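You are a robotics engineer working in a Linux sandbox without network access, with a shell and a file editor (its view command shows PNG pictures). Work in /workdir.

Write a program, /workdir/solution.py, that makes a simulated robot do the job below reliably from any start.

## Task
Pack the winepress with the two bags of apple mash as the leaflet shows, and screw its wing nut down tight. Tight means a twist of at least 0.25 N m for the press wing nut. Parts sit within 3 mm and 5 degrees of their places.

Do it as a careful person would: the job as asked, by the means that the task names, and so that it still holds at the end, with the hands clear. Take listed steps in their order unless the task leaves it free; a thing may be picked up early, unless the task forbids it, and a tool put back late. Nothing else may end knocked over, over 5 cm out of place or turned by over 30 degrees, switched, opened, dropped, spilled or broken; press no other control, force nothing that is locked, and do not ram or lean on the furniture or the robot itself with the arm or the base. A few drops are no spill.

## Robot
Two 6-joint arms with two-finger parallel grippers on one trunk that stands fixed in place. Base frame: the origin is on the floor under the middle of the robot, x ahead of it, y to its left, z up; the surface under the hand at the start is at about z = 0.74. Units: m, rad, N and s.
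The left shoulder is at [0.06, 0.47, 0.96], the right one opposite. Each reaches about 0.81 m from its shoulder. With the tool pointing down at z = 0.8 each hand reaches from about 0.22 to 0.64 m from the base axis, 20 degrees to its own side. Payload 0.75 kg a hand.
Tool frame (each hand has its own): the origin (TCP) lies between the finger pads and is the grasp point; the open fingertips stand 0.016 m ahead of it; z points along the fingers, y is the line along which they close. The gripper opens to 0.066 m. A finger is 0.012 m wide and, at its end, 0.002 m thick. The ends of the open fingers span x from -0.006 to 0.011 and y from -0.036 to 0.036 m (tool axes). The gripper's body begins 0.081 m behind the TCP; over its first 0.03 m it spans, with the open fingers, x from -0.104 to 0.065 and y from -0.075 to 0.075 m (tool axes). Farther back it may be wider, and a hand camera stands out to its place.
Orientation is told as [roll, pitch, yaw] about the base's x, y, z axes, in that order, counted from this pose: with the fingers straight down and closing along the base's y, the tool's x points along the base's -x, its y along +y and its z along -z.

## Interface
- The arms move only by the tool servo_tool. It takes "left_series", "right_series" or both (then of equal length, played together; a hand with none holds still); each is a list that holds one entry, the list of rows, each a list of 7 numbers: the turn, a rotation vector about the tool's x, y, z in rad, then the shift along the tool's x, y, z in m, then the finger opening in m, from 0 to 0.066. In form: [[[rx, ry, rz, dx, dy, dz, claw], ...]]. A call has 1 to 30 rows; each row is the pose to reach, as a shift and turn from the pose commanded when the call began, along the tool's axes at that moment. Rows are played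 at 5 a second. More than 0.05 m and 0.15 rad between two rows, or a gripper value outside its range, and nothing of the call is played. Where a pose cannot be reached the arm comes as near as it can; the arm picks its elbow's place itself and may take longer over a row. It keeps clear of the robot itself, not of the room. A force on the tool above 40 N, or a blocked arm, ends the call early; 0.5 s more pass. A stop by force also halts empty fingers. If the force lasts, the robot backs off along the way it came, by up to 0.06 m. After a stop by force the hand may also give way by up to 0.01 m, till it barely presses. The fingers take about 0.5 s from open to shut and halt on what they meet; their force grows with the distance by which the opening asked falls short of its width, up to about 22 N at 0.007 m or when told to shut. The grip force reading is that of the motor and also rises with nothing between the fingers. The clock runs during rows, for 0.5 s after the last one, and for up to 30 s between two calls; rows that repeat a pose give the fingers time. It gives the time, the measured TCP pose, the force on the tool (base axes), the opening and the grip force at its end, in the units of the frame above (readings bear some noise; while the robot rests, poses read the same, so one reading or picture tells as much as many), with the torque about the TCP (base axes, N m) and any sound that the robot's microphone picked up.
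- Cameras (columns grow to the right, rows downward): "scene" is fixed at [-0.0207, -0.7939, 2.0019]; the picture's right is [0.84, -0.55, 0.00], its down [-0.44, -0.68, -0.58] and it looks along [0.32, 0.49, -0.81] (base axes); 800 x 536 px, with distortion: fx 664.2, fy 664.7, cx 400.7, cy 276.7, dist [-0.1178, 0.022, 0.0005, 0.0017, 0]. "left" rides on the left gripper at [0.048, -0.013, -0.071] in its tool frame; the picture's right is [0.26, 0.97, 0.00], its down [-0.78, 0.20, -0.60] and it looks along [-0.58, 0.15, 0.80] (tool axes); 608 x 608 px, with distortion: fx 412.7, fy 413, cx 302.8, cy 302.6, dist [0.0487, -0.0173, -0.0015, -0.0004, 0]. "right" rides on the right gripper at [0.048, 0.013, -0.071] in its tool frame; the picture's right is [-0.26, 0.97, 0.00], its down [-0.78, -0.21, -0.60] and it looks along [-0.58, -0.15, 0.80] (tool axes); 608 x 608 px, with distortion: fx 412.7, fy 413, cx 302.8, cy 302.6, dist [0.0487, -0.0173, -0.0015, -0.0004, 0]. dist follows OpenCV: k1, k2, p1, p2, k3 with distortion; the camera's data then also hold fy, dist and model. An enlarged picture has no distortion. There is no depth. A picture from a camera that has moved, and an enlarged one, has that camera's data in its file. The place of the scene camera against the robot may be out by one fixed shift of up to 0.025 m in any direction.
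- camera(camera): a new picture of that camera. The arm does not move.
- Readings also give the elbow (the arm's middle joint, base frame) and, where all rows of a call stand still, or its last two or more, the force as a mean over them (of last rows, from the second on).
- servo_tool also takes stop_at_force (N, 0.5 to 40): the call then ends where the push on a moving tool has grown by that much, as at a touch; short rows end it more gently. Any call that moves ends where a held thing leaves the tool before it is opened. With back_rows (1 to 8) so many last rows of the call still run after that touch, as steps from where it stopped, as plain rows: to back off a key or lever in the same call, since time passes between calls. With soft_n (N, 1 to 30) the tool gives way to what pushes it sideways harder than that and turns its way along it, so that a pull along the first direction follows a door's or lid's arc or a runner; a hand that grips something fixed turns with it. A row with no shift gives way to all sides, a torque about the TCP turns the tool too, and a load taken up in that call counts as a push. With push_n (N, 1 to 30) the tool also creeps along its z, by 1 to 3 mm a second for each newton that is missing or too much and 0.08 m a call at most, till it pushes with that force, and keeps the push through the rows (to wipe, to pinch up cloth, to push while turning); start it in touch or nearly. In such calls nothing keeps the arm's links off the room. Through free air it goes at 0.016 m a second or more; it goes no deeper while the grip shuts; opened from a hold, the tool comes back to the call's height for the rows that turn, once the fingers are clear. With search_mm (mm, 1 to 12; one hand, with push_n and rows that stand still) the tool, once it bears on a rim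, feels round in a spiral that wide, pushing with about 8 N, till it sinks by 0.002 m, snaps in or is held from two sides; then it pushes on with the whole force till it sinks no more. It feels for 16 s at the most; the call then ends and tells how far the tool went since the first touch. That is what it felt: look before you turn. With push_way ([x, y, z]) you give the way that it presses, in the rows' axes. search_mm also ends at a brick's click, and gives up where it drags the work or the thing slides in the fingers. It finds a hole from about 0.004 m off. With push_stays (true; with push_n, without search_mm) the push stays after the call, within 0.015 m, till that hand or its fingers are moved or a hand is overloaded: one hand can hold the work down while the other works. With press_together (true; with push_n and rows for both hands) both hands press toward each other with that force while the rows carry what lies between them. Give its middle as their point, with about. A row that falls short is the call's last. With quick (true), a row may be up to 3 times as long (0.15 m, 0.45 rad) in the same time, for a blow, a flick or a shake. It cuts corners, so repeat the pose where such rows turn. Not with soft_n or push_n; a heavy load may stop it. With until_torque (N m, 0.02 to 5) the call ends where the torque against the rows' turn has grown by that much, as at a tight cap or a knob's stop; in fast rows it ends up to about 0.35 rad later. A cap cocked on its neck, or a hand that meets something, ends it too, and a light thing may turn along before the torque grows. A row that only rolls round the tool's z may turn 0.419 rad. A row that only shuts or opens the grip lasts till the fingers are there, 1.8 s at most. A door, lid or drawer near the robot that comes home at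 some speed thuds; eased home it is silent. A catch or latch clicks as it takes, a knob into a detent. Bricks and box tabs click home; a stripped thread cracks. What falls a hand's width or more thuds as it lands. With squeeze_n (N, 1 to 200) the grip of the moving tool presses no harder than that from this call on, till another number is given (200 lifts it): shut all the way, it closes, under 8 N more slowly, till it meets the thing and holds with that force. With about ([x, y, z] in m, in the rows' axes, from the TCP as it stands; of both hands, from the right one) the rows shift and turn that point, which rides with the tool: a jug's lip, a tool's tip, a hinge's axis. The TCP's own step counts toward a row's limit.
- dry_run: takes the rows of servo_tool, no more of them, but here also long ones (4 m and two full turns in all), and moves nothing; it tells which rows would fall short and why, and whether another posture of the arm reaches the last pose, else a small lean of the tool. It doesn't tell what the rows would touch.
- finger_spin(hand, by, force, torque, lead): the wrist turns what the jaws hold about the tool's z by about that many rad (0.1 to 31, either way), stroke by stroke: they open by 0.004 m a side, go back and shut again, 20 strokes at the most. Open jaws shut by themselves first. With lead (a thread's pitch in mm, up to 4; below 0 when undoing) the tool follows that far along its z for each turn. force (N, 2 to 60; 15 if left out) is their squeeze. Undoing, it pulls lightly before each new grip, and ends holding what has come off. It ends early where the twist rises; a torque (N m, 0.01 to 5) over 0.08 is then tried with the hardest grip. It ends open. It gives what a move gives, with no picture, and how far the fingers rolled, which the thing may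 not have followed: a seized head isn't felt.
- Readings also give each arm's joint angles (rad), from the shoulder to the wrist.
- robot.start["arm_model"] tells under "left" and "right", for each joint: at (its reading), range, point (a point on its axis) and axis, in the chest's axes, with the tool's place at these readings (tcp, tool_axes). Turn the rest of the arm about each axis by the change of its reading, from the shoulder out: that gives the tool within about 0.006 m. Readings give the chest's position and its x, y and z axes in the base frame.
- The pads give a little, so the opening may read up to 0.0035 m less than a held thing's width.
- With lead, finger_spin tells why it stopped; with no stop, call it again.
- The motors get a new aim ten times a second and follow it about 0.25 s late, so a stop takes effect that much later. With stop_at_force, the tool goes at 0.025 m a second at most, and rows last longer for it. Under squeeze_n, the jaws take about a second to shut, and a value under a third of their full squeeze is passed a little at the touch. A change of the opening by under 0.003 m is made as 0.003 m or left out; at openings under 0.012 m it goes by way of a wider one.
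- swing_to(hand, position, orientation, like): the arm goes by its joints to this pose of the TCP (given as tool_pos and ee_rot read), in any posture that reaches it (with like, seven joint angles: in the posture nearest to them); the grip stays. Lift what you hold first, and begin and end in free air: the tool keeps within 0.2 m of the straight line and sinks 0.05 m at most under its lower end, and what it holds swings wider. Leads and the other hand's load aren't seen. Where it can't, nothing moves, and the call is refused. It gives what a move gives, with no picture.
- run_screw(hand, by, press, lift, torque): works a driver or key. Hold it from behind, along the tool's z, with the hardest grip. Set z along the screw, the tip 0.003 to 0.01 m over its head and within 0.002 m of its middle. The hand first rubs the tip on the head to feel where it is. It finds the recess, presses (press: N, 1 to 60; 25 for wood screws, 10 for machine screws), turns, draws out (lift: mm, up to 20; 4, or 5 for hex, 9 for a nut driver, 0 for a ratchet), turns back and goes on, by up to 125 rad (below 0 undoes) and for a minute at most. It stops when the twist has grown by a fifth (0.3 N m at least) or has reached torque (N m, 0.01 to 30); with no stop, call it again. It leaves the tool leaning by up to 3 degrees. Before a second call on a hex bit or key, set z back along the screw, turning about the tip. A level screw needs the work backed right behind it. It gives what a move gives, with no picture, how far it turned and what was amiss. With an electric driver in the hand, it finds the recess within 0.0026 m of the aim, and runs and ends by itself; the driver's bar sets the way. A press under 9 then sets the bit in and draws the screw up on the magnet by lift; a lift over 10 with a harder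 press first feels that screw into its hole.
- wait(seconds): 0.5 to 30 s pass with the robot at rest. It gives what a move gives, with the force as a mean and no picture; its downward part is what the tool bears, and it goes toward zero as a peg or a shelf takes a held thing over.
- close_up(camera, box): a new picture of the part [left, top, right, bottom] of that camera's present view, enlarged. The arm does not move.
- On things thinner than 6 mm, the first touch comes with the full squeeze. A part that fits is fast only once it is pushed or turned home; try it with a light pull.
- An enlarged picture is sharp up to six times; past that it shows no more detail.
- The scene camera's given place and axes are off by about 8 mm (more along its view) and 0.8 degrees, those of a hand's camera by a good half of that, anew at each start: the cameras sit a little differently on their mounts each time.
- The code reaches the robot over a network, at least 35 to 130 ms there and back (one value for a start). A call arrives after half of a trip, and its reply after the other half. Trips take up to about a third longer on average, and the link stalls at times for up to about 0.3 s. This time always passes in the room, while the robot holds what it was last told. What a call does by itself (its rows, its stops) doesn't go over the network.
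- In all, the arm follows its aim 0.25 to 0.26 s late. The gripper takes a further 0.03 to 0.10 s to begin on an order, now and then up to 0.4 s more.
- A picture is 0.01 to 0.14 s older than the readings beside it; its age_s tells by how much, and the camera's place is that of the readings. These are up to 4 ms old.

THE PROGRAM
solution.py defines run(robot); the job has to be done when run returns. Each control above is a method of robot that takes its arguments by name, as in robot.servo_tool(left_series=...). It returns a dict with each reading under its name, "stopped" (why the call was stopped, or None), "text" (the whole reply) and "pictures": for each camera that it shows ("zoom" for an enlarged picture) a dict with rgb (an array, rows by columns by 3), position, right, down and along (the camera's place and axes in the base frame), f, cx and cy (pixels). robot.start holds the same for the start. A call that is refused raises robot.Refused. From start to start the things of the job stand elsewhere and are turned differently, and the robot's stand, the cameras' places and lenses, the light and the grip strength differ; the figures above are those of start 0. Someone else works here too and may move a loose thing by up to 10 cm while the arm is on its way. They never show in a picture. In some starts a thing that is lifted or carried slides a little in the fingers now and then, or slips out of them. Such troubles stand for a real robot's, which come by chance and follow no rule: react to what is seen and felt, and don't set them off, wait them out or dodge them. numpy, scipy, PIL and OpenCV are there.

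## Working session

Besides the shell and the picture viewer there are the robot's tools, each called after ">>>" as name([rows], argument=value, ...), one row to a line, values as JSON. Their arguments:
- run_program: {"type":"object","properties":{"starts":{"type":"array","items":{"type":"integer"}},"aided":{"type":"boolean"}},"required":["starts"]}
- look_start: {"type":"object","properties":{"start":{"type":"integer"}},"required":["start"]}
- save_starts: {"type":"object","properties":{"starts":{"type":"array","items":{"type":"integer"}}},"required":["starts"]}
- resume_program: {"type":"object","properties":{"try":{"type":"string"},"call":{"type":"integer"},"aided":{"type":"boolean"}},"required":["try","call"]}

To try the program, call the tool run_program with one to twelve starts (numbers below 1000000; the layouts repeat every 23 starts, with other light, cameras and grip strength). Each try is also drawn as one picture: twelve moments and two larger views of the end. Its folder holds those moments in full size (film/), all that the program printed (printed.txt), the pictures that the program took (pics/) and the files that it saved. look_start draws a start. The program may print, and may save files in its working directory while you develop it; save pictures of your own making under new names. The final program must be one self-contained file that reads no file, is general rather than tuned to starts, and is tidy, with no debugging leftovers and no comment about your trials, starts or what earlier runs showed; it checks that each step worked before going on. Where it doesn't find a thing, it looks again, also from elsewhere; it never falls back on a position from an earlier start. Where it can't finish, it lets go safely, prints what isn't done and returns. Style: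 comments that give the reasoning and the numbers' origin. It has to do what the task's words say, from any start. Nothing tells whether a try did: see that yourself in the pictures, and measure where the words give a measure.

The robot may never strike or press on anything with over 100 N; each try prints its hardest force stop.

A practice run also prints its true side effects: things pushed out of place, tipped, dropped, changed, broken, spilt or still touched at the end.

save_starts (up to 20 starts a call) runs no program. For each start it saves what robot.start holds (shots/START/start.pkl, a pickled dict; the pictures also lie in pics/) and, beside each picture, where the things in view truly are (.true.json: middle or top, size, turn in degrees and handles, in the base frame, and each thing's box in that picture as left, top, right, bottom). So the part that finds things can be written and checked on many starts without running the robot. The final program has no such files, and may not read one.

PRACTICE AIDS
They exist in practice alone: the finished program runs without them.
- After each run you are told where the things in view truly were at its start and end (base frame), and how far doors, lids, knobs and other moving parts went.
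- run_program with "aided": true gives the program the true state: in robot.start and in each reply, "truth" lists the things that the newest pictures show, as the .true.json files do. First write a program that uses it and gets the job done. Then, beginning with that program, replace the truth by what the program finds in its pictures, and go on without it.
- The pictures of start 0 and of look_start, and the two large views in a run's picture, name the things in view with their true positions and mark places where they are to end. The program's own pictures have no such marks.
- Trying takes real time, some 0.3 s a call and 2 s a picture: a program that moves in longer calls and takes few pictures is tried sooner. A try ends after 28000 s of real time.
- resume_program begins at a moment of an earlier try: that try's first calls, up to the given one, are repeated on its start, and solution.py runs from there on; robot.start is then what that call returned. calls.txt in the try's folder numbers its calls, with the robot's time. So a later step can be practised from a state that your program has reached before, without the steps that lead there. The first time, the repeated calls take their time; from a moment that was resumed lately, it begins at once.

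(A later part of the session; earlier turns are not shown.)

```bash
cd /workdir; cat src/70_bench.py
```

```text
# ---------------------------------------------------------------- knowing where everything is

def spread_of(across, up, tilt, yaw):
    return np.array([across * MM, across * MM, up * MM, tilt * DEG, tilt * DEG, yaw * DEG])


def as_hiders(bodies):
    return [Body(body.shape, body.pose) for body in bodies]


def loosen(views, spot):
    """Let a fit correct these hand cameras by what the arm's model may be out, a hand's length away."""
    for view in views:
        view.camera.expect(view.camera.guess, spread_of(1.5, 1.5, 0.3, 0.3), pose(spot))


class Bench:
    """The work top as the program knows it. The press, where the scene camera first sees it, fixes
    the frame; each arm is then calibrated against the press."""

    def __init__(self, robot):
        self.robot, self.arms = robot, [Arm(robot, name) for name in ("left", "right")]
        self.scene = Node(stated_pose(robot.start["pictures"]["scene"]))
        self.fixtures, self.things, self.chance = [], [], np.random.default_rng(0)
        self.mishaps, self.lost = [], []        # spots at which something went wrong, and parts lost sight of

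    def other(self, arm):
        return self.arms[arm is self.arms[0]]

    def bodies(self, without=()):
        return self.fixtures + [thing for thing in self.things if thing not in without]

    def room(self, arm, without=(), alone=True):
        return Room(arm, self.bodies([*without, arm.load]) + ([] if alone else self.other(arm).bodies()), self.area)

    # -- moving about

    def travel(self, arm, goal, berth=WIDE):
        arm.fix, arm.watching = np.eye(4), False
        for q in self.room(arm, alone=False).route(goal, berth):
            arm.follow([q], 0.35 if arm.load else 0.8)

    def park(self, arm):
        if abs(arm.goal - arm.parked).max() > 0.1:
            self.travel(arm, arm.parked)

    def viewpoints(self, arm, spot, distances, berth, also=()):
        """Clear postures in which the hand's camera sees a spot, above the fingers in its picture."""
        count, chance, room = 1500, self.chance, self.room(arm, alone=False)
        away = unit(chance.normal(0, 0.6, (count, 3)) + UP + unit(arm.base[:3, 3] - spot) * 0.6)
        right = unit(np.cross(away, chance.normal(size=(count, 3))))
        cameras = pose(spot + away * chance.uniform(*distances, (count, 1)),
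                       np.stack([right, np.cross(right, away), -away], -1) @ about(0, -14 * DEG))
        tools = cameras @ inv(arm.mount)
        q = arm.joints(tools)[(strain(arm, [tools, tools]) < 0.5) & (tools[:, 2, 2] < -0.4)][:160]
        room.bodies += also
        return q[room.clearance(q, arm.opening, fine=False, far=berth + MM) > berth] if len(q) else q

    def watch(self, arm, targets):
        """One picture tells a held part's distance poorly, and the fingers hide much of it. So post the
        other hand where it sees most of the part at these poses, and across this hand's line of sight."""
        watcher, shape, tools = self.other(arm), arm.load.shape, targets @ inv(arm.grip)
        hands = [arm.bodies(arm.joints(tool)) for tool in (*tools, backed(tools[-1], LOOK))]
        spot, points = apply(targets[-1], shape.middle), shape.cloud(shape.radius / 5)
        watcher.opening = WIDE_OPEN
        options = self.viewpoints(watcher, spot, (0.17, 0.27), 0.025, sum(hands, []))

        def merit(q):
            eye = (watcher.tool(q) @ watcher.mount)[:3, 3]
            shown = [np.mean(trace([Body(shape, at), *hand, *self.bodies([arm.load])], eye, unit(apply(at, points) - eye))[1] == 0)
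                     for at, hand in list(zip(targets, hands))[-2:]]
            return sum(shown) * norm(np.cross(unit(eye - spot), unit((tools[-1] @ arm.mount)[:3, 3] - spot))) / norm(eye - spot)

        if len(options):
            self.travel(watcher, max(options, key=merit))
            watcher.watching = True

    # -- pictures

    def overview(self, sharp=False):
        """The scene camera's view; a sharp one is pieced together from four enlarged quarters."""
        whole = self.robot.camera(camera="scene")["pictures"]["scene"]
        height, width = whole["rgb"].shape[:2]
        boxes = [[int(v) for v in (x * width, y * height, (x + 0.51) * width, (y + 0.51) * height)]
                 for x in (0, 0.49) for y in (0, 0.49)] if sharp else []
        view = stitched(whole, [self.robot.close_up(camera="scene", box=box)["pictures"]["zoom"] for box in boxes], self.scene)
        view.blockers = [body for arm in self.arms for body in arm.bodies()]
        view.gain = view.focal * MM / (self.scene.pose[2, 3] - TABLE) * 0.8
        return view

    def look(self, arm, spot):
        """The hand camera's view, from where the arm's model puts it. An arm that holds still creeps
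        by millimetres, so its readings are taken anew."""
        reply = self.robot.camera(camera=arm.name)
        arm.read(reply)
        view = View(reply["pictures"][arm.name], Node(arm.tool() @ arm.mount))
        view.riders, view.blockers = arm.fingers(inv(arm.mount)), self.other(arm).bodies()
        view.gain = view.focal * MM / max(norm(spot - view.camera.pose[:3, 3]), 0.09)
        return view

    def refit(self, views, spot, across, thing=None, within=0.16):
        """Fit the loose parts near a spot to the hand's views. The arm's own error is taken up by
        the parts, so that they are right as seen from this hand."""
        near = [t for t in self.things if t is thing or not t.place and norm(t.middle - spot) < within]
        for t in near:
            t.expect(t.pose, spread_of(across, 1.3, 0.5, across) if t.upright and not self.held(t) else spread_of(*[across] * 4))
        every = fit(views, self.bodies(), (2 * across, across, 2))
        for t in near:
            count, share = support(every, t)
            t.expect(t.pose if count > 25 and share > 0.55 else t.guess)
        return every

    def locate(self, thing, views, across):
        count, share = support(self.refit(views, thing.middle, across, thing), thing)
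        if count < 12 or share < 0.55:
            self.lose(thing)
            raise Trouble(f"the {thing.kind.name} is not where it was")

    def views_of_press(self, arm, doubtful=None):
        """This hand's view and the watching one's, their cameras corrected against the press. The arm's model
        is good to about 0.7 mm at the fingertips. The parts in the press may have been nudged, so they are fitted too."""
        lookers, views = [arm] + [self.other(arm)] * self.other(arm).watching, []
        for looker, slack in zip(lookers, (0.7, 1.5)):
            looker.fix = np.eye(4)
            spot = apply(arm.tool(), PAD)
            views.append(self.look(looker, spot))
            views[-1].camera.expect(views[-1].camera.pose, spread_of(slack, slack, 0.25, 0.25), pose(spot))
        seated = {t: t.pose for t in self.things if t.place and t.resting and t is not doubtful}
        for t, before in seated.items():
            t.expect(t.inspected, spread_of(1.2, 0.05, 0.05, 1))
            t.pose = before
        others = as_hiders(t for t in self.things if t not in seated and t is not arm.load)
        if arm.load:                    # seen by both cameras, it ties them together
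            others.append(Body(arm.load.shape, arm.tool() @ arm.grip, spread_of(2, 2, 2, 2), arm.load.rough))
        every = fit(views, [*self.fixtures, *seated, *others], (5, 2))
        for t, before in seated.items():
            count, share = support(every, t)
            t.expect(t.pose if count > 60 and share > 0.7 else before)
        arm.fix = views[0].camera.pose @ inv(views[0].camera.guess)
        for view in views:
            view.camera.expect(view.camera.pose)
        return views

    def see_load(self, arm, views):
        """Find how the held part lies in the hand. The pads fix it across the closing line, but it may slide
        along them and pivot. It is expected where it was last known for sure, unless another pose is plainly better."""
        tool, load, sure = arm.tool(), arm.load, len(views) > 1
        hiders = as_hiders(self.bodies([load]))

        def tried(start, slack, reaches):
            body = Body(load.shape, tool @ arm.gripped, rough=load.rough)
            body.expect(body.pose, np.array([slack * MM, 0.7 * MM, slack * MM, DEG, 1.5 * slack * DEG, 2 * DEG]), tool @ pose(PAD))
            body.pose = tool @ start
            count, share = support(fit(views, [body] + hiders, reaches), body)
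            return share * min(count / 20, 1), inv(tool) @ body.pose

        share, grip = tried(arm.grip, 2.5 if sure else 1.5, (4, 1.5))
        if share < min(arm.grip_seen - 0.06, 0.85):
            pivots = [pose(PAD) @ pose(rot=about(1, angle * DEG)) @ pose(-PAD) @ arm.grip for angle in (0, 10, -10, 20, -20)]
            other = max((tried(start, 5, (10, 5, 1.5)) for start in pivots), key=lambda result: result[0])
            if other[0] > max(share + 0.06, 0.62):
                (share, grip), sure = other, True
        if share > 0.5:
            arm.grip, arm.grip_seen, arm.gripped = grip, share, grip if sure else arm.gripped
        load.expect(tool @ arm.grip)
        return share > 0.5

    def inspect(self, thing, views):
        """Fit a part that has been put in: once level on its seat, which gives the sharper answer,
        and once free. It rests on its seat unless the free fit matches clearly better."""
        seated = flat(*thing.middle[:2], thing.place.frame[2, 3], yaw_of(thing.pose)) @ pose(-thing.shape.middle * (1, 1, 0))
        results = []
        for at, spread, bonus in ((seated, spread_of(3, 0.1, 0.1, 3), 0.1), (thing.pose, spread_of(3, 3, 3, 3), 0)):
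            thing.expect(at, spread)
            results.append((support(fit(views, self.bodies(), (7, 3, 1.5)), thing)[1] + bonus, bonus > 0, thing.pose))
        share, level, at = max(results, key=lambda result: result[0])
        thing.expect(at)
        thing.inspected = at
        thing.resting = level or thing.kind is NUTS and at[2, 3] < seated[2, 3]      # it may be some way down its thread
        if share < 0.6:
            self.lose(thing)
        return share >= 0.6

    def undisturbed(self):
        """Whether the scene camera shows no bare table where a loose part should lie."""
        view = self.overview()
        # The scene camera's error moves the outlines by some millimetres, so only table well clear of anything counts.
        green = ndimage.minimum_filter(colour_chances(view.rgb)[..., GREEN], int(12 * view.gain) | 1)
        for thing in (t for t in self.things if not t.place and t.kind is not PINS):
            pixels = view.project(apply(thing.pose, thing.shape.cloud(9 * MM)))
            pixels = pixels[view.inside(pixels)]
            pixels = pixels[trace([thing] + view.hiders, self.scene.pose[:3, 3], view.rays(pixels))[1] == 0].round().astype(int)
            if len(pixels) > 10 and green[pixels[:, 1], pixels[:, 0]].mean() > 0.55:
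                return False
        return True

    # -- when something is not where it was

    def missing(self, kind):
        return kind.count - sum(thing.kind is kind for thing in self.things)

    def held(self, thing):
        return any(arm.load is thing for arm in self.arms)

    def lose(self, thing):
        if self.held(thing):
            return
        self.things.remove(thing)
        self.mishaps.append(thing.middle)
        self.lost.append(thing)
        for pin in [t for t in self.things if thing.kind is HOLDERS and t.kind is PINS and norm(t.middle - thing.middle) < 0.05]:
            self.things.remove(pin)

    def survey(self):
        """Strike out the loose parts that the scene camera no longer shows, then look for all that
        is missing: where it was last seen, where the scene camera hints, and all round the press."""
        for arm in self.arms:
            self.park(arm)
        view, ring = self.overview(sharp=True), [about(2, angle) @ (0.15, 0, 0) for angle in np.arange(6) * 60 * DEG]
        for thing in [t for t in self.things if not t.place and t.kind is not PINS]:
            trial = Body(thing.shape, thing.pose, spread_of(5, 1, 1, 4), thing.rough)
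            count, share = support(fit([view], [trial] + as_hiders(self.bodies([thing])), (8, 4)), trial)
            if count > 12 and share < 0.6:
                self.lose(thing)
        evidence, seen = Evidence(view, self.bodies(), self.area), []
        top = apply(self.press.pose, (0, 0, 0.13))
        hints = [spot for kind in filter(self.missing, KINDS) for spot in evidence.leads(kind.shape)]
        below = [np.r_[spot[:2], TABLE + 0.02] for spot in self.mishaps]
        if any(norm((spot - top)[:2]) < 0.16 and spot[2] > TABLE + 0.06 for spot in self.mishaps):
            self.check_press()
        for spot in hints[:1] + below + hints[1:] + [top, *apply(self.press.pose, ring)]:
            if any(map(self.missing, KINDS)) and all(norm(spot - other) > 0.05 for other in seen):
                self.examine(spot)
                seen.append(spot)
        self.mishaps, self.lost = [], [thing for thing in self.lost if self.missing(thing.kind)]

    def look_round(self, spot, distances):
        """Up to three views of a spot: from above, and from two sides that differ as much as may be."""
        offers = []
        for arm in self.arms:
            arm.opening = WIDE_OPEN
            options = self.viewpoints(arm, spot, distances, 0.035)
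            sides = unit((arm.tool(options) @ arm.mount)[:, :3, 3] - spot)
            steep = sides[:, 2] > min(0.72, np.median(np.r_[sides[:, 2], 0]))
            offers.append((np.sum(sides[:, 2] > 0.72) - 100 * norm(arm.base[:3, 3] - spot), arm, options[steep], sides[steep]))
        _, arm, options, sides = max(offers, key=lambda offer: offer[0])
        self.park(self.other(arm))
        views = []
        for _ in range(min(len(options), 3)):
            used = [unit(view.camera.pose[:3, 3] - spot) for view in views]
            self.travel(arm, options[(np.minimum(norm(sides[:, None] - used).min(1), 0.7) if used else sides[:, 2]).argmax()])
            views.append(self.look(arm, spot))
        return views

    def check_press(self):
        """Measure the parts in the press once more, now from above and with no hand in the way."""
        spot = apply(self.press.pose, (0, 0, 0.13))
        views = self.look_round(spot, (0.19, 0.25))
        self.inspect_all(views, spot)
        for thing in self.things:
            thing.checked = True

    def inspect_all(self, views, spot):
        seated = [t for t in self.things if t.place and t.kind is not NUTS]
        for t in seated:
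            t.expect(t.pose, spread_of(2, 0.1, 0.1, 2) if t.resting else spread_of(3, 3, 3, 3))
        loosen(views, spot)
        every = fit(views, self.fixtures + seated + as_hiders(t for t in self.things if t not in seated), (6, 3, 1.5))
        for view in views:
            view.camera.expect(view.camera.pose)
        plain = [t for t in seated if support(every, t)[0] > (40 if t.kind is PINS else 120)]
        for t in seated:
            t.expect(t.pose if t in plain else t.guess)
        for t in plain:
            self.inspect(t, views)

    def examine(self, spot):
        """Add the missing parts that lie near a spot."""
        views = self.look_round(spot, (0.24, 0.32))
        if views:
            self.refit(views, spot, 5)
            self.add_missing(views, spot)

    def add_missing(self, views, spot):
        for kind in KINDS:
            for _ in range(self.missing(kind)):
                thing = self.make_out(kind, views, spot)
                if thing is None:
                    break
                self.things.append(thing)
                for place in self.vacancies(kind):
                    if offset(kind.shape, thing.pose, place.target(place.nearest_turn(thing.pose))) < (18 if kind is NUTS else 12) * MM:
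                        thing.place = place
                        self.inspect(thing, views)
                        break

    def vacancies(self, kind):
        return [p for places in self.steps for p in places if p.kind is kind and not any(t.place is p for t in self.things)]

    def make_out(self, kind, views, spot):
        """The part of this kind that the views show near a spot, lying in any attitude, or None."""
        shape, hiders = kind.shape, as_hiders(self.bodies())
        evidences = [Evidence(view, hiders, self.area) for view in views]
        usual = [place.target(place.turns[0]) for place in self.vacancies(kind)] + [t.pose for t in self.lost if t.kind is kind]
        usual += [t.pose @ hole for t in self.things for hole in HOLES if t.kind is HOLDERS and kind is PINS]
        flips = [pose(shape.middle, about(axis, np.pi)) @ pose(-shape.middle) for axis in range(3)]

        def tried(at):
            thing = Thing(kind, at)
            thing.expect(at, spread_of(6, 6, 8, 8), pose(thing.middle))
            loosen(views, thing.middle)
            count, share = support(fit(views, [thing] + hiders, (9, 4, 2)), thing)
            points = apply(thing.pose, shape.cloud(shape.radius / 9))[None].astype(np.float32)
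            sound = (gaps_to(points[0, :, None], hiders, MM) < -4 * MM).mean() < 0.2
            stray = sum(evidence.cover(shape, points)[0] for evidence in evidences) / (len(views) * shape.radius ** 2)
            for view in views:
                view.camera.expect(view.camera.guess)
            return count * (share - 0.4) * (1 if sound and stray > 0.05 else 0.01), thing, count * (share - 0.6) > 8 and sound and stray > 0.05

        starts = [settled(shape, at) for at in tumbled(shape, evidences, spot, self.chance)]
        starts += [at for at in usual if norm(at[:3, 3] - spot) < 0.2]
        best = max((tried(at) for at in starts), key=lambda result: result[0])
        # The best may still be the wrong way round, or caught on a neighbouring edge.
        jolts = [step(self.chance.normal(0, (0.08 * shape.radius,) * 3 + (0.08, 0.08, 0.2))) for _ in range(10)]
        for change in flips + jolts:
            best = max(best, tried(settled(shape, best[1].pose @ change)), key=lambda result: result[0])
        _, thing, plain = best
        at = thing.pose @ flips[0] if kind.two_faced and thing.pose[2, 2] < 0 else thing.pose
        middle = apply(at, shape.middle)
        if at[2, 2] > np.cos(5 * DEG) and abs(at[2, 3] - TABLE) < 8 * MM:
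            at = pose(middle, about(2, yaw_of(at))) @ pose(-shape.middle)
        thing.expect(at)
        return thing if plain else None

    # -- at the start

    def set_up(self):
        for arm in self.arms:
            arm.anchor()
            arm.follow([arm.parked])
        view = self.overview(sharp=True)
        self.area = table_area(view)
        self.find_fixtures(view)
        self.steps = leaflet_steps(self.press.pose)
        self.find_parts(view)
        views = [view]
        for arm in self.arms:
            self.see_fingers(arm)
            views += self.calibrate(arm)
            self.park(arm)
        # The hands' views also put the loose parts right, and through them the scene camera.
        self.scene.expect(self.scene.pose, spread_of(10, 15, 1, 1.5), self.press.pose)
        for across in (7, 4):
            self.refit(views, self.press.pose[:3, 3], across, within=1.0)
        self.scene.expect(self.scene.pose)
        self.area = table_area(view)

    def find_fixtures(self, view):
        evidence = Evidence(view, [], self.area)
        found = evidence.matches(PRESS, tries=3)
        if not found or found[0][0] < 0.3:
            raise Trouble("the press is not in sight")
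        # Its three feet fit in three ways; the spout and the rib tell which is right.
        options = [Body(PRESS, found[0][1] @ flat(yaw=yaw), spread_of(8, 0.01, 0.01, 8), 0.3 * MM) for yaw in (0, 120 * DEG, -120 * DEG)]
        self.press = max(options, key=lambda body: np.prod(support(fit([view], [body], (12, 6, 4)), body)))
        self.press.expect(self.press.pose)
        evidence.account_for([self.press])
        self.fixtures = [self.press] + [Body(LEAFLET, at) for _, at in evidence.matches(LEAFLET, tries=3)[:1]]

    def find_parts(self, view):
        """The parts that stand upright on the table. The surest go first, and what they account
        for is no longer mistaken for a piece of their neighbours in the second round."""
        for least in (0.45, 0.25):
            evidence, found = Evidence(view, self.bodies(), self.area), []
            hiders = as_hiders(self.bodies())
            for kind in filter(self.missing, KINDS[:-1]):
                shape = FULL_HOLDER if kind is HOLDERS else kind.shape
                for score, at in evidence.matches(shape, kind.period)[:kind.count + 3]:
                    body = Body(shape, at, spread_of(5, 0.01, 0.01, 6), kind.rough)
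                    count, share = support(fit([view], [body] + hiders, (8, 4)), body)
                    found += [(score * share, kind, body.pose)] if count * (share - 0.6) > 3 else []
            for merit, kind, at in sorted(found, key=lambda match: -match[0] * match[1].shape.radius ** 0.5):
                points = apply(at, kind.shape.cloud(9 * MM))[:, None].astype(np.float32)
                if merit > least and self.missing(kind) and (gaps_to(points, self.bodies(), MM) < 0).mean() < 0.1:
                    self.things.append(Thing(kind, at))
        self.things += [Thing(PINS, thing.pose @ hole) for thing in self.things if thing.kind is HOLDERS for hole in HOLES]

    def see_fingers(self, arm):
        """Where the camera sits on the hand, from how it sees the fingertips at two openings."""
        for opening in (0.024, WIDE_OPEN):
            arm.set_fingers(opening)
            view = self.look(arm, arm.tool()[:3, 3])
            tool = arm.tool()
            tips = arm.fingers(tool, FINGER_TIPS, rough=0.3 * MM)
            view.riders, view.blockers = [], arm.fingers(tool, FINGER_ROOTS)
            results = []
            for depth in (0, 8 * MM, -8 * MM):
                view.camera.expect(tool @ arm.mount @ flat(z=depth), spread_of(7, 7, 0.7, 0.7))
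                _, share = support(fit([view], tips, (14, 8, 4, 1.5)), *tips)
                results.append((share, inv(tool) @ view.camera.pose, view.camera.information))
            share, mount, information = max(results, key=lambda result: result[0])
            if share > 0.7:
                arm.sightings.append((None, mount, information))
                arm.calibrate()

    def calibrate(self, arm):
        """Look at the press from postures that differ as much as may be. Until the first looks
        have told otherwise, the hand may be 6 degrees and several centimetres from its readings.
        Returns the views."""
        postures, views = [], []
        for _ in range(14):
            rough = len(postures) < 2
            berth = (0.09, 0.06, 0.04)[min(len(postures), 2)]
            spot = apply(self.press.pose, (0, 0, 0.07))
            options = self.viewpoints(arm, spot, (0.3, 0.45) if rough else (0.22, 0.4), berth)
            novelty = norm((options[:, None] - np.array(postures or [arm.goal])) * (2, 2, 2, 1, 1, 0.3)).min(1)
            self.travel(arm, options[novelty.argmax() if postures else novelty.argsort()[self.chance.integers(5)]], berth)
            view = self.look(arm, spot)
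            view.camera.expect(view.camera.pose, spread_of(*((30, 30, 6, 6) if rough else (10, 10, 2, 2))))
            align(view, self.bodies(), (14 if rough else 5) * DEG, (10 if rough else 3) * DEG)
            count, share = support(fit([view], self.fixtures + as_hiders(self.things), (25, 12, 5, 2)), self.press)
            if count > 100 and share > 0.55:
                arm.sightings.append((arm.q, view.camera.pose, view.camera.information))
                arm.calibrate()
                postures.append(arm.q)
                views.append(view)
            if len(postures) == 7:
                for q, view in zip(postures, views):
                    view.camera.expect(arm.tool(q) @ arm.mount)
                return views
        raise Trouble(f"the {arm.name} hand's camera does not make out the press")
```

```bash
cd /workdir; cat src/80_job.py
```

```text
# ---------------------------------------------------------------- the job

def squared_up(lay, grasp):
    """How a part that lay so between the open fingers lies once they have shut on the site of this
    grasp: centred between the pads and turned flat against them."""
    site, across = apply(lay @ grasp, PAD), lay[:3, :3] @ unit(grasp[:3, 1] * (1, 1, 0))
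    return pose(site * (1, 0, 1), turn(np.cross(across, (0, 1, 0)))) @ pose(-site) @ lay


def lined_up(thing, target):
    """The pose of a part once it is slid and turned to stand over a target; height and tilt stay."""
    now, then = (flat(*apply(at, thing.shape.middle * (1, 1, 0))[:2], 0, yaw_of(at)) for at in (thing.pose, target))
    return then @ inv(now) @ thing.pose


class Packer:
    """Brings the parts to their places, one at a time."""

    def __init__(self, bench):
        self.bench, self.twist = bench, None
        self.planner = self.errand = None
        self.detours = self.failures = 0        # since a part was last put in its place

    # -- one part

    def grasp(self, arm, thing, k):
        """Close in on a part, looking at it three times, and shut the fingers. Returns how it lies in the hand."""
        bench, kind = self.bench, thing.kind
        grasp, width = kind.grasps[k], kind.widths[k]

        def look():
            return bench.views_of_press(arm, thing) if thing.place else [bench.look(arm, thing.middle)]

        roomy = reach_gap(bench.room(arm, [thing], alone=False), kind, thing.pose, grasp, width + ROOMY) > 4 * MM
        arm.opening = min(width + (ROOMY if roomy else NARROW + 2 * MM), WIDE_OPEN)
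        bench.travel(arm, arm.joints(backed(thing.pose @ grasp, LOOK)))
        views = []
        for ahead, across in ((32 * MM, 7), (0, 3)):
            views += look()
            bench.locate(thing, views, across)
            arm.slide_to(backed(thing.pose @ grasp, ahead), within=1.2 * MM)
        bench.locate(thing, views + look(), 2)
        if norm(step_of(inv(thing.pose @ grasp) @ arm.tool())[:3]) > 1.5 * MM:
            arm.slide_to(thing.pose @ grasp, within=1.2 * MM)
        if arm.force[2] > BEARING:              # fingertips that stand on the table would dig in as they shut
            arm.slide_to(shifted(arm.tool(), 1.5 * MM * UP), 0.15, free=False)
        arm.set_fingers(0)
        if not -8 * MM < arm.width - width < 3 * MM or arm.width < EMPTY:
            raise Trouble(f"the fingers closed to {arm.width / MM:.0f} mm on the {kind.name}")
        lay = squared_up(inv(arm.tool()) @ thing.pose, grasp)
        # Which way up a fallen block lies, 22 or 24 mm wide, the fingers tell better than pictures.
        if kind is BLOCKS and kind.true[k] and (arm.width > 21.9 * MM) != (width > 23 * MM):
            lay = lay @ pose(BLOCK.middle, about(0, np.pi / 2)) @ pose(-BLOCK.middle)
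        return lay

    def hold(self, arm, thing, lay):
        arm.load, arm.grip, arm.gripped, arm.grip_seen = thing, lay, lay, 0.85
        self.errand, thing.place = thing.place, None

    def check_load(self, arm):
        """A black part may not stand out between the black fingers, so look again from higher up."""
        for _ in range(3):
            if self.bench.see_load(arm, [self.bench.look(arm, arm.tool()[:3, 3])]):
                return
            arm.slide_to(shifted(arm.tool(arm.goal), 12 * MM * UP), 0.2)
        raise Trouble(f"the {arm.load.kind.name} does not lie in the hand as it should")

    def take(self, arm, k, thing):
        self.bench.park(self.bench.other(arm))
        self.hold(arm, thing, self.grasp(arm, thing, k))
        arm.slide_to(shifted(arm.tool(arm.goal), lift_of(thing.kind) * UP), 0.2, within=6 * MM)
        self.check_load(arm)

    def hand_over(self, giver, at, k):
        bench, taker = self.bench, self.bench.other(giver)
        bench.travel(giver, giver.joints(at @ inv(giver.grip)))
        self.check_load(giver)
        lay = self.grasp(taker, giver.load, k)
        self.hold(taker, self.let_go(giver, NARROW), lay)
        giver.slide_to(backed(giver.tool(giver.goal), LOOK), 0.25)
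        self.check_load(taker)
        bench.park(giver)

    def guide(self, arm, target, within):
        """Bring the held part to a pose, correcting by what the cameras see there. Returns False
        if it has shifted in the fingers, as it does when it catches on something."""
        grip = arm.grip
        for _ in range(3):
            arm.slide_to(target @ inv(arm.grip), 0.2, within=0.7 * within)
            self.bench.see_load(arm, self.bench.views_of_press(arm))
            if offset(arm.load.shape, grip, arm.grip) > 4 * MM:
                return False
            if offset(arm.load.shape, arm.load.pose, lined_up(arm.load, target)) < within:
                break
        return True

    def entry(self, place, target):
        """Pins and boards have to find their way into the basket halves as these really stand."""
        middle, baskets = apply(target, place.kind.shape.middle), [t for t in self.bench.things if t.place and t.kind is BASKETS]
        if len(baskets) < 2 or place.kind not in (PINS, BOARDS):
            return target
        drifts = np.array([apply(t.pose @ inv(t.place.frame), middle) - middle for t in baskets]) * (1, 1, 0)
        skew = np.cross([t.place.frame[:3, 0] for t in baskets], drifts).sum(0) / (2 * SOCKET[0] * MM)
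        return pose(middle + drifts.mean(0), turn(skew * (place.kind is PINS))) @ pose(-middle) @ target

    def lead_in(self, arm, place, turned_by, way):
        """Follow the way into a place, going back one stage whenever the part catches."""
        stage = 0
        for _ in range(len(way) + 6):
            smooth = self.guide(arm, self.entry(place, place.target(turned_by, *way[stage])), 1.0 * MM if stage else 2.5 * MM)
            stage = stage + 1 if smooth else max(stage - 1, 0)
            if stage == len(way):
                return
        raise Trouble(f"the {place.kind.name} keeps catching on its way in")

    def press_home(self, arm, target):
        """Lower the held part onto its seat. Where it is held up, circle with a light push till it sinks.
        A pin whose prongs are over half in sinks by itself, so there the fingers needn't get right down."""
        for radius in (0, 2 * MM, 3 * MM, 4 * MM):
            high = arm.load.pose[2, 3] - target[2, 3]
            if radius:
                angles = np.linspace(0, 4 * np.pi, 17)[1:]
                circle = np.c_[np.cos(angles), np.sin(angles), np.zeros(16)] * radius * np.sin(angles / 4)[:, None]
                tools = np.array([shifted(target @ inv(arm.grip), shift + max(high - 4 * MM, -MM) * UP) for shift in circle])
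                arm.follow(arm.joints(tools), 0.04, free=False)
                high = (arm.tool() @ arm.grip)[2, 3] - target[2, 3]
            for _ in range(8):
                arm.slide_to(shifted(target, max(high - 5 * MM, -MM) * UP) @ inv(arm.grip), 0.15, free=False)
                before, high = high, (arm.tool() @ arm.grip)[2, 3] - target[2, 3]
                if before < 4 * MM or before - high < 2 * MM:
                    break
            self.bench.see_load(arm, self.bench.views_of_press(arm))
            if arm.load.pose[2, 3] - target[2, 3] < (10 if arm.load.kind is PINS else 4.5) * MM:
                return
        raise Trouble(f"the {arm.load.kind.name} does not go home")

    def centre(self, arm, target):
        """Pressing home leaves a part a millimetre or two off. Ease it a hair off its seat and correct that."""
        load, height = arm.load, arm.load.pose[2, 3] + 1.5 * MM
        for _ in range(4):
            wanted = lined_up(load, target)
            if offset(load.shape, load.pose, wanted) < 0.9 * MM:
                return
            arm.slide_to(shifted(wanted, (height - wanted[2, 3]) * UP) @ inv(arm.grip), 0.15, within=0.7 * MM)
            self.bench.see_load(arm, self.bench.views_of_press(arm))

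    def let_go(self, arm, spare):
        thing, arm.load = arm.load, None
        thing.expect(arm.tool() @ arm.grip)
        arm.set_fingers(arm.width + 2 * MM + spare)
        return thing

    def start_thread(self, arm, place, turned_by):
        """Give the nut up to a quarter turn. If the arm is stopped in that, the nut is on its thread all the same."""
        for twist in np.arange(1, 7) * 15 * DEG:
            tool = place.target(turned_by - twist, 0, -3 * MM) @ inv(arm.grip)
            if arm.line(tool) is None or arm.line(backed(tool, LOOK), tool) is None:
                return
            try:
                arm.slide_to(tool, free=False)
            except Trouble:
                return arm.anchor()

    def put(self, arm, place, turned_by):
        bench, kind, way = self.bench, place.kind, place.kind.way
        if self.errand is place:                # it was only lifted off its seat, to be put in anew
            way = [(0, lift_of(kind)), way[-1]]
        else:
            bench.travel(arm, arm.joints(place.target(turned_by, *way[0]) @ inv(arm.grip)))
        arm.load.expect(arm.tool() @ arm.grip)
        bench.watch(arm, np.array([place.target(turned_by, out, up) for out, up in (*way, (0, 0))]))
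        bench.see_load(arm, bench.views_of_press(arm))
        self.lead_in(arm, place, turned_by, way)
        self.press_home(arm, self.entry(place, place.target(turned_by)))
        if kind is NUTS:
            self.start_thread(arm, place, turned_by)
        else:
            self.centre(arm, place.target(turned_by))
        self.leave(arm, place)
        self.detours = self.failures = 0

    def set_straight(self, arm, k, thing):
        """Slide a part that rests a little off its place."""
        bench, place = self.bench, thing.place
        bench.park(bench.other(arm))
        self.hold(arm, thing, self.grasp(arm, thing, k))
        bench.watch(arm, thing.pose[None])
        bench.see_load(arm, bench.views_of_press(arm))
        self.centre(arm, place.target(place.nearest_turn(thing.pose)))
        self.leave(arm, place)

    def leave(self, arm, place):
        thing, views = self.let_go(arm, NARROW), []
        thing.place, thing.inspected, thing.resting, thing.checked = place, thing.pose, False, False
        thing.times_put += 1
        for back in (30 * MM, 40 * MM):
            arm.slide_to(backed(arm.tool(arm.goal), back), 0.25)
            views += self.bench.views_of_press(arm, thing)
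        if not self.bench.inspect(thing, views):
            raise Trouble(f"the {thing.kind.name} is not seen in its place")

    def set_down(self, arm, rests):
        """Set the load down on the table in the first of these ways that can be done, if any."""
        bench, spots = self.bench, ((self.planner.stopover(arm, *rest), rest[1]) for rest in rests)
        at, fall = next((spot for spot in spots if spot[0] is not None), (None, None))
        if at is None:
            return False
        bench.travel(arm, arm.joints(shifted(at, LIFT * UP) @ inv(arm.grip)))
        bench.see_load(arm, [bench.look(arm, at[:3, 3])])
        arm.slide_to(shifted(at, 3 * MM * UP) @ inv(arm.grip), 0.2, within=2 * MM)
        arm.slide_to(shifted(at, -2 * MM * UP) @ inv(arm.grip), 0.15, free=False)
        thing = self.let_go(arm, ROOMY - 2 * MM)
        thing.expect(at @ fall)
        arm.slide_to(backed(arm.tool(arm.goal), LOOK))
        if thing.upright and thing.kind is not PINS:
            bench.locate(thing, [bench.look(arm, thing.middle)], 4)
        else:
            bench.lose(thing)                   # it may have settled any way
        return True

    def deliver(self, arm):
        """Put the load in its place. If this hand can't, set it down for a better grasp or pass it on."""
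        for _ in range(3):
            offer = self.planner.place(arm)
            if offer:
                return self.put(arm, *offer)
            self.detours += 1
            if self.set_down(arm, arm.load.kind.rests):
                return None
            offer = self.planner.meeting(arm)
            if offer is None:
                break
            self.hand_over(arm, *offer)
            arm = self.bench.other(arm)
        raise Trouble(f"the {arm.load.kind.name} can't be brought to its place as it is held")

    def choose(self, things, places, limit):
        self.planner = Planner(self.bench, things, places, np.clip(2 * (self.failures - 1), 0, 5))
        offer = self.planner.pick(limit)
        if offer is None:
            raise Trouble(f"no grasp reaches a {places[0].kind.name}")
        return offer

    def bring_one(self, places):
        kind = places[0].kind
        things = [t for t in self.bench.things if t.kind is kind and t.place in (None, *places)]
        if not things:
            raise Trouble(f"no {kind.name} is in sight")
        arm, k, thing = self.choose(things, places, np.inf if self.detours else 12)
        if thing.slides_home:
            self.set_straight(arm, k, thing)
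        else:
            self.take(arm, k, thing)
            self.deliver(arm)

    def take_off(self, thing):
        """Take a part out of the press again, the way it went in, and set it down."""
        place, turned_by = thing.place, thing.place.nearest_turn(thing.pose)
        if thing.kind is NUTS:
            self.twist = None
            Crank(self.bench, thing, -1).undo(place.frame[2, 3] + PITCH)
        arm, k, _ = self.choose([thing], [place], 0)
        self.take(arm, k, thing)
        for out, up in (stage for stage in thing.kind.way[::-1] if stage[1] >= lift_of(thing.kind)):
            arm.slide_to(shifted(arm.tool(arm.goal), (place.target(turned_by, out, up) - thing.pose)[:3, 3]), 0.2)
            thing.expect(arm.tool(arm.goal) @ arm.grip)
        self.unload(arm)

    # -- after a mishap

    def draw_back(self, arm):
        """Get an empty hand clear of whatever it may be near, and park it."""
        if abs(arm.goal - arm.parked).max() > 0.1:
            if arm.width > EMPTY:
                arm.set_fingers(max(arm.opening, arm.width + NARROW))
            back = arm.line(backed(arm.tool(), 50 * MM))
            if back is not None:
                arm.follow(back[1:], 0.3)
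            self.bench.park(arm)

    def unload(self, arm):
        """Lift the load clear and set it down: as it should rest, else as it hangs, else with the hand more upright."""
        raised = arm.line(shifted(arm.tool(), lift_of(arm.load.kind) * UP))
        if raised is not None:
            arm.follow(raised[1:], 0.2)
        self.bench.see_load(arm, [self.bench.look(arm, arm.tool()[:3, 3])])
        fingers = arm.tool()[:3, 2]
        righting = unit(np.cross(UP, fingers)) * np.arccos(-fingers[2])
        hanging = [(turn(share * righting) @ arm.load.pose[:3, :3], np.eye(4)) for share in (0, 0.3, 0.6, 1)]
        if not self.set_down(arm, [*arm.load.kind.rests, *hanging]):
            raise Trouble(f"there is no free spot for the {arm.load.kind.name}")

    def free_hands(self):
        bench = self.bench
        for arm in bench.arms:
            if not arm.anchored:
                bench.mishaps.append(arm.tool()[:3, 3])
                arm.anchor()
            if arm.load:
                arm.set_fingers(0)
                if arm.width < EMPTY:
                    bench.lose(self.let_go(arm, 0))
        for arm in sorted(bench.arms, key=lambda arm: arm.load is not None):
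            if arm.load:
                self.unload(arm)
            self.draw_back(arm)

    def recover(self):
        self.free_hands()
        self.bench.survey()

    # -- the whole job

    def above(self, place):
        """The parts that later steps have put in, the last step's first."""
        index = next(index for index, step in enumerate(self.bench.steps) if place in step)
        return [t for step in self.bench.steps[:index:-1] for t in self.bench.things if t.place in step]

    def sits_well(self, thing):
        """A fresh part is held to about half the tolerance, since later steps may nudge it. One that has others
        on it is held to what the pictures' own error leaves. The more often it was put, the more is let pass."""
        above = self.above(thing.place)
        if any(t.kind is not PINS for t in above):
            return thing.place.miss(thing.inspected) < min(0.78 + 0.03 * len(above), 0.92) + 0.03 * thing.times_put
        return thing.resting and thing.place.miss(thing.pose, fresh=True) < 0.45 + 0.1 * thing.times_put

    def open_places(self):
        """Those of the first step that has any."""
        steps = ([p for p in step if not any(t.place is p and self.sits_well(t) for t in self.bench.things)] for step in self.bench.steps)
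        return next(filter(None, steps), [])

    def screw_down(self):
        for thing in self.bench.things:
            thing.checked = False
        self.twist = Crank(self.bench, next(t for t in self.bench.things if t.kind is NUTS), 1).screw_down()

    def see_to(self, places):
        """Pins are always within reach, and they leave a basket half play enough to slide it.
        Anything else that lies on a faulty part has to come off first."""
        kind, above = places[0].kind, self.above(places[0])
        slight = all(any(t.place is p and t.slides_home and t.times_put < 4 for t in self.bench.things) for p in places)
        if not above or kind is PINS or slight and kind is BASKETS and above[0].kind is PINS:
            self.bring_one(places)
        else:
            self.take_off(above[0])

    def next_move(self):
        """Do what comes next, but first find what is lost and check each step that seems finished.
        Returns whether there was anything left to do."""
        bench = self.bench
        if bench.mishaps or any(map(bench.missing, KINDS)) or not bench.undisturbed():
            bench.survey()
        places = self.open_places()
        step = next((step for step in bench.steps if places and places[0] in step), [])
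        if any(t.place and not t.checked and t.place not in step and t.kind is not NUTS for t in bench.things):
            bench.check_press()
        elif places:
            self.see_to(places)
        elif self.twist:
            return False
        else:
            self.screw_down()
        return True

    def pack(self):
        """Make move after move, putting things in order after each mishap, for as long as there is hope."""
        shaken, most, moves = False, 0, 0
        while moves < 45:
            placed = sum(thing.place is not None for thing in self.bench.things)
            moves, most = (0, placed) if placed > most else (moves + 1, most)
            try:
                if shaken:
                    self.recover()
                elif not self.next_move():
                    return
                shaken = False
            except Trouble as trouble:
                print(f"Trying again: {trouble}.")
                shaken, self.failures = True, self.failures + 1
        raise Trouble("it did not work out after many tries")

    def stand_back(self):
        for _ in range(3):
            try:
                return self.free_hands()
            except Trouble as trouble:
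                print(f"Could not draw back: {trouble}.")

    def report(self):
        for places in self.bench.steps[:-1]:
            for place in places:
                if not any(t.place is place and t.resting and place.miss(t.inspected) < 1 for t in self.bench.things):
                    print(f"Not done: a {place.kind.name} is not in its place.")
        print(f"The wing nut is tight, at about {self.twist:.2f} N m." if self.twist else "Not done: the wing nut is not tight.")


def run(robot):
    bench, packer = Bench(robot), None
    try:
        bench.set_up()
        packer = Packer(bench)
        packer.pack()
    except Trouble as trouble:
        print(f"Stopping: {trouble}.")
    if packer:
        packer.stand_back()
        packer.report()
    else:
        print("Not done: nothing has been packed.")
```

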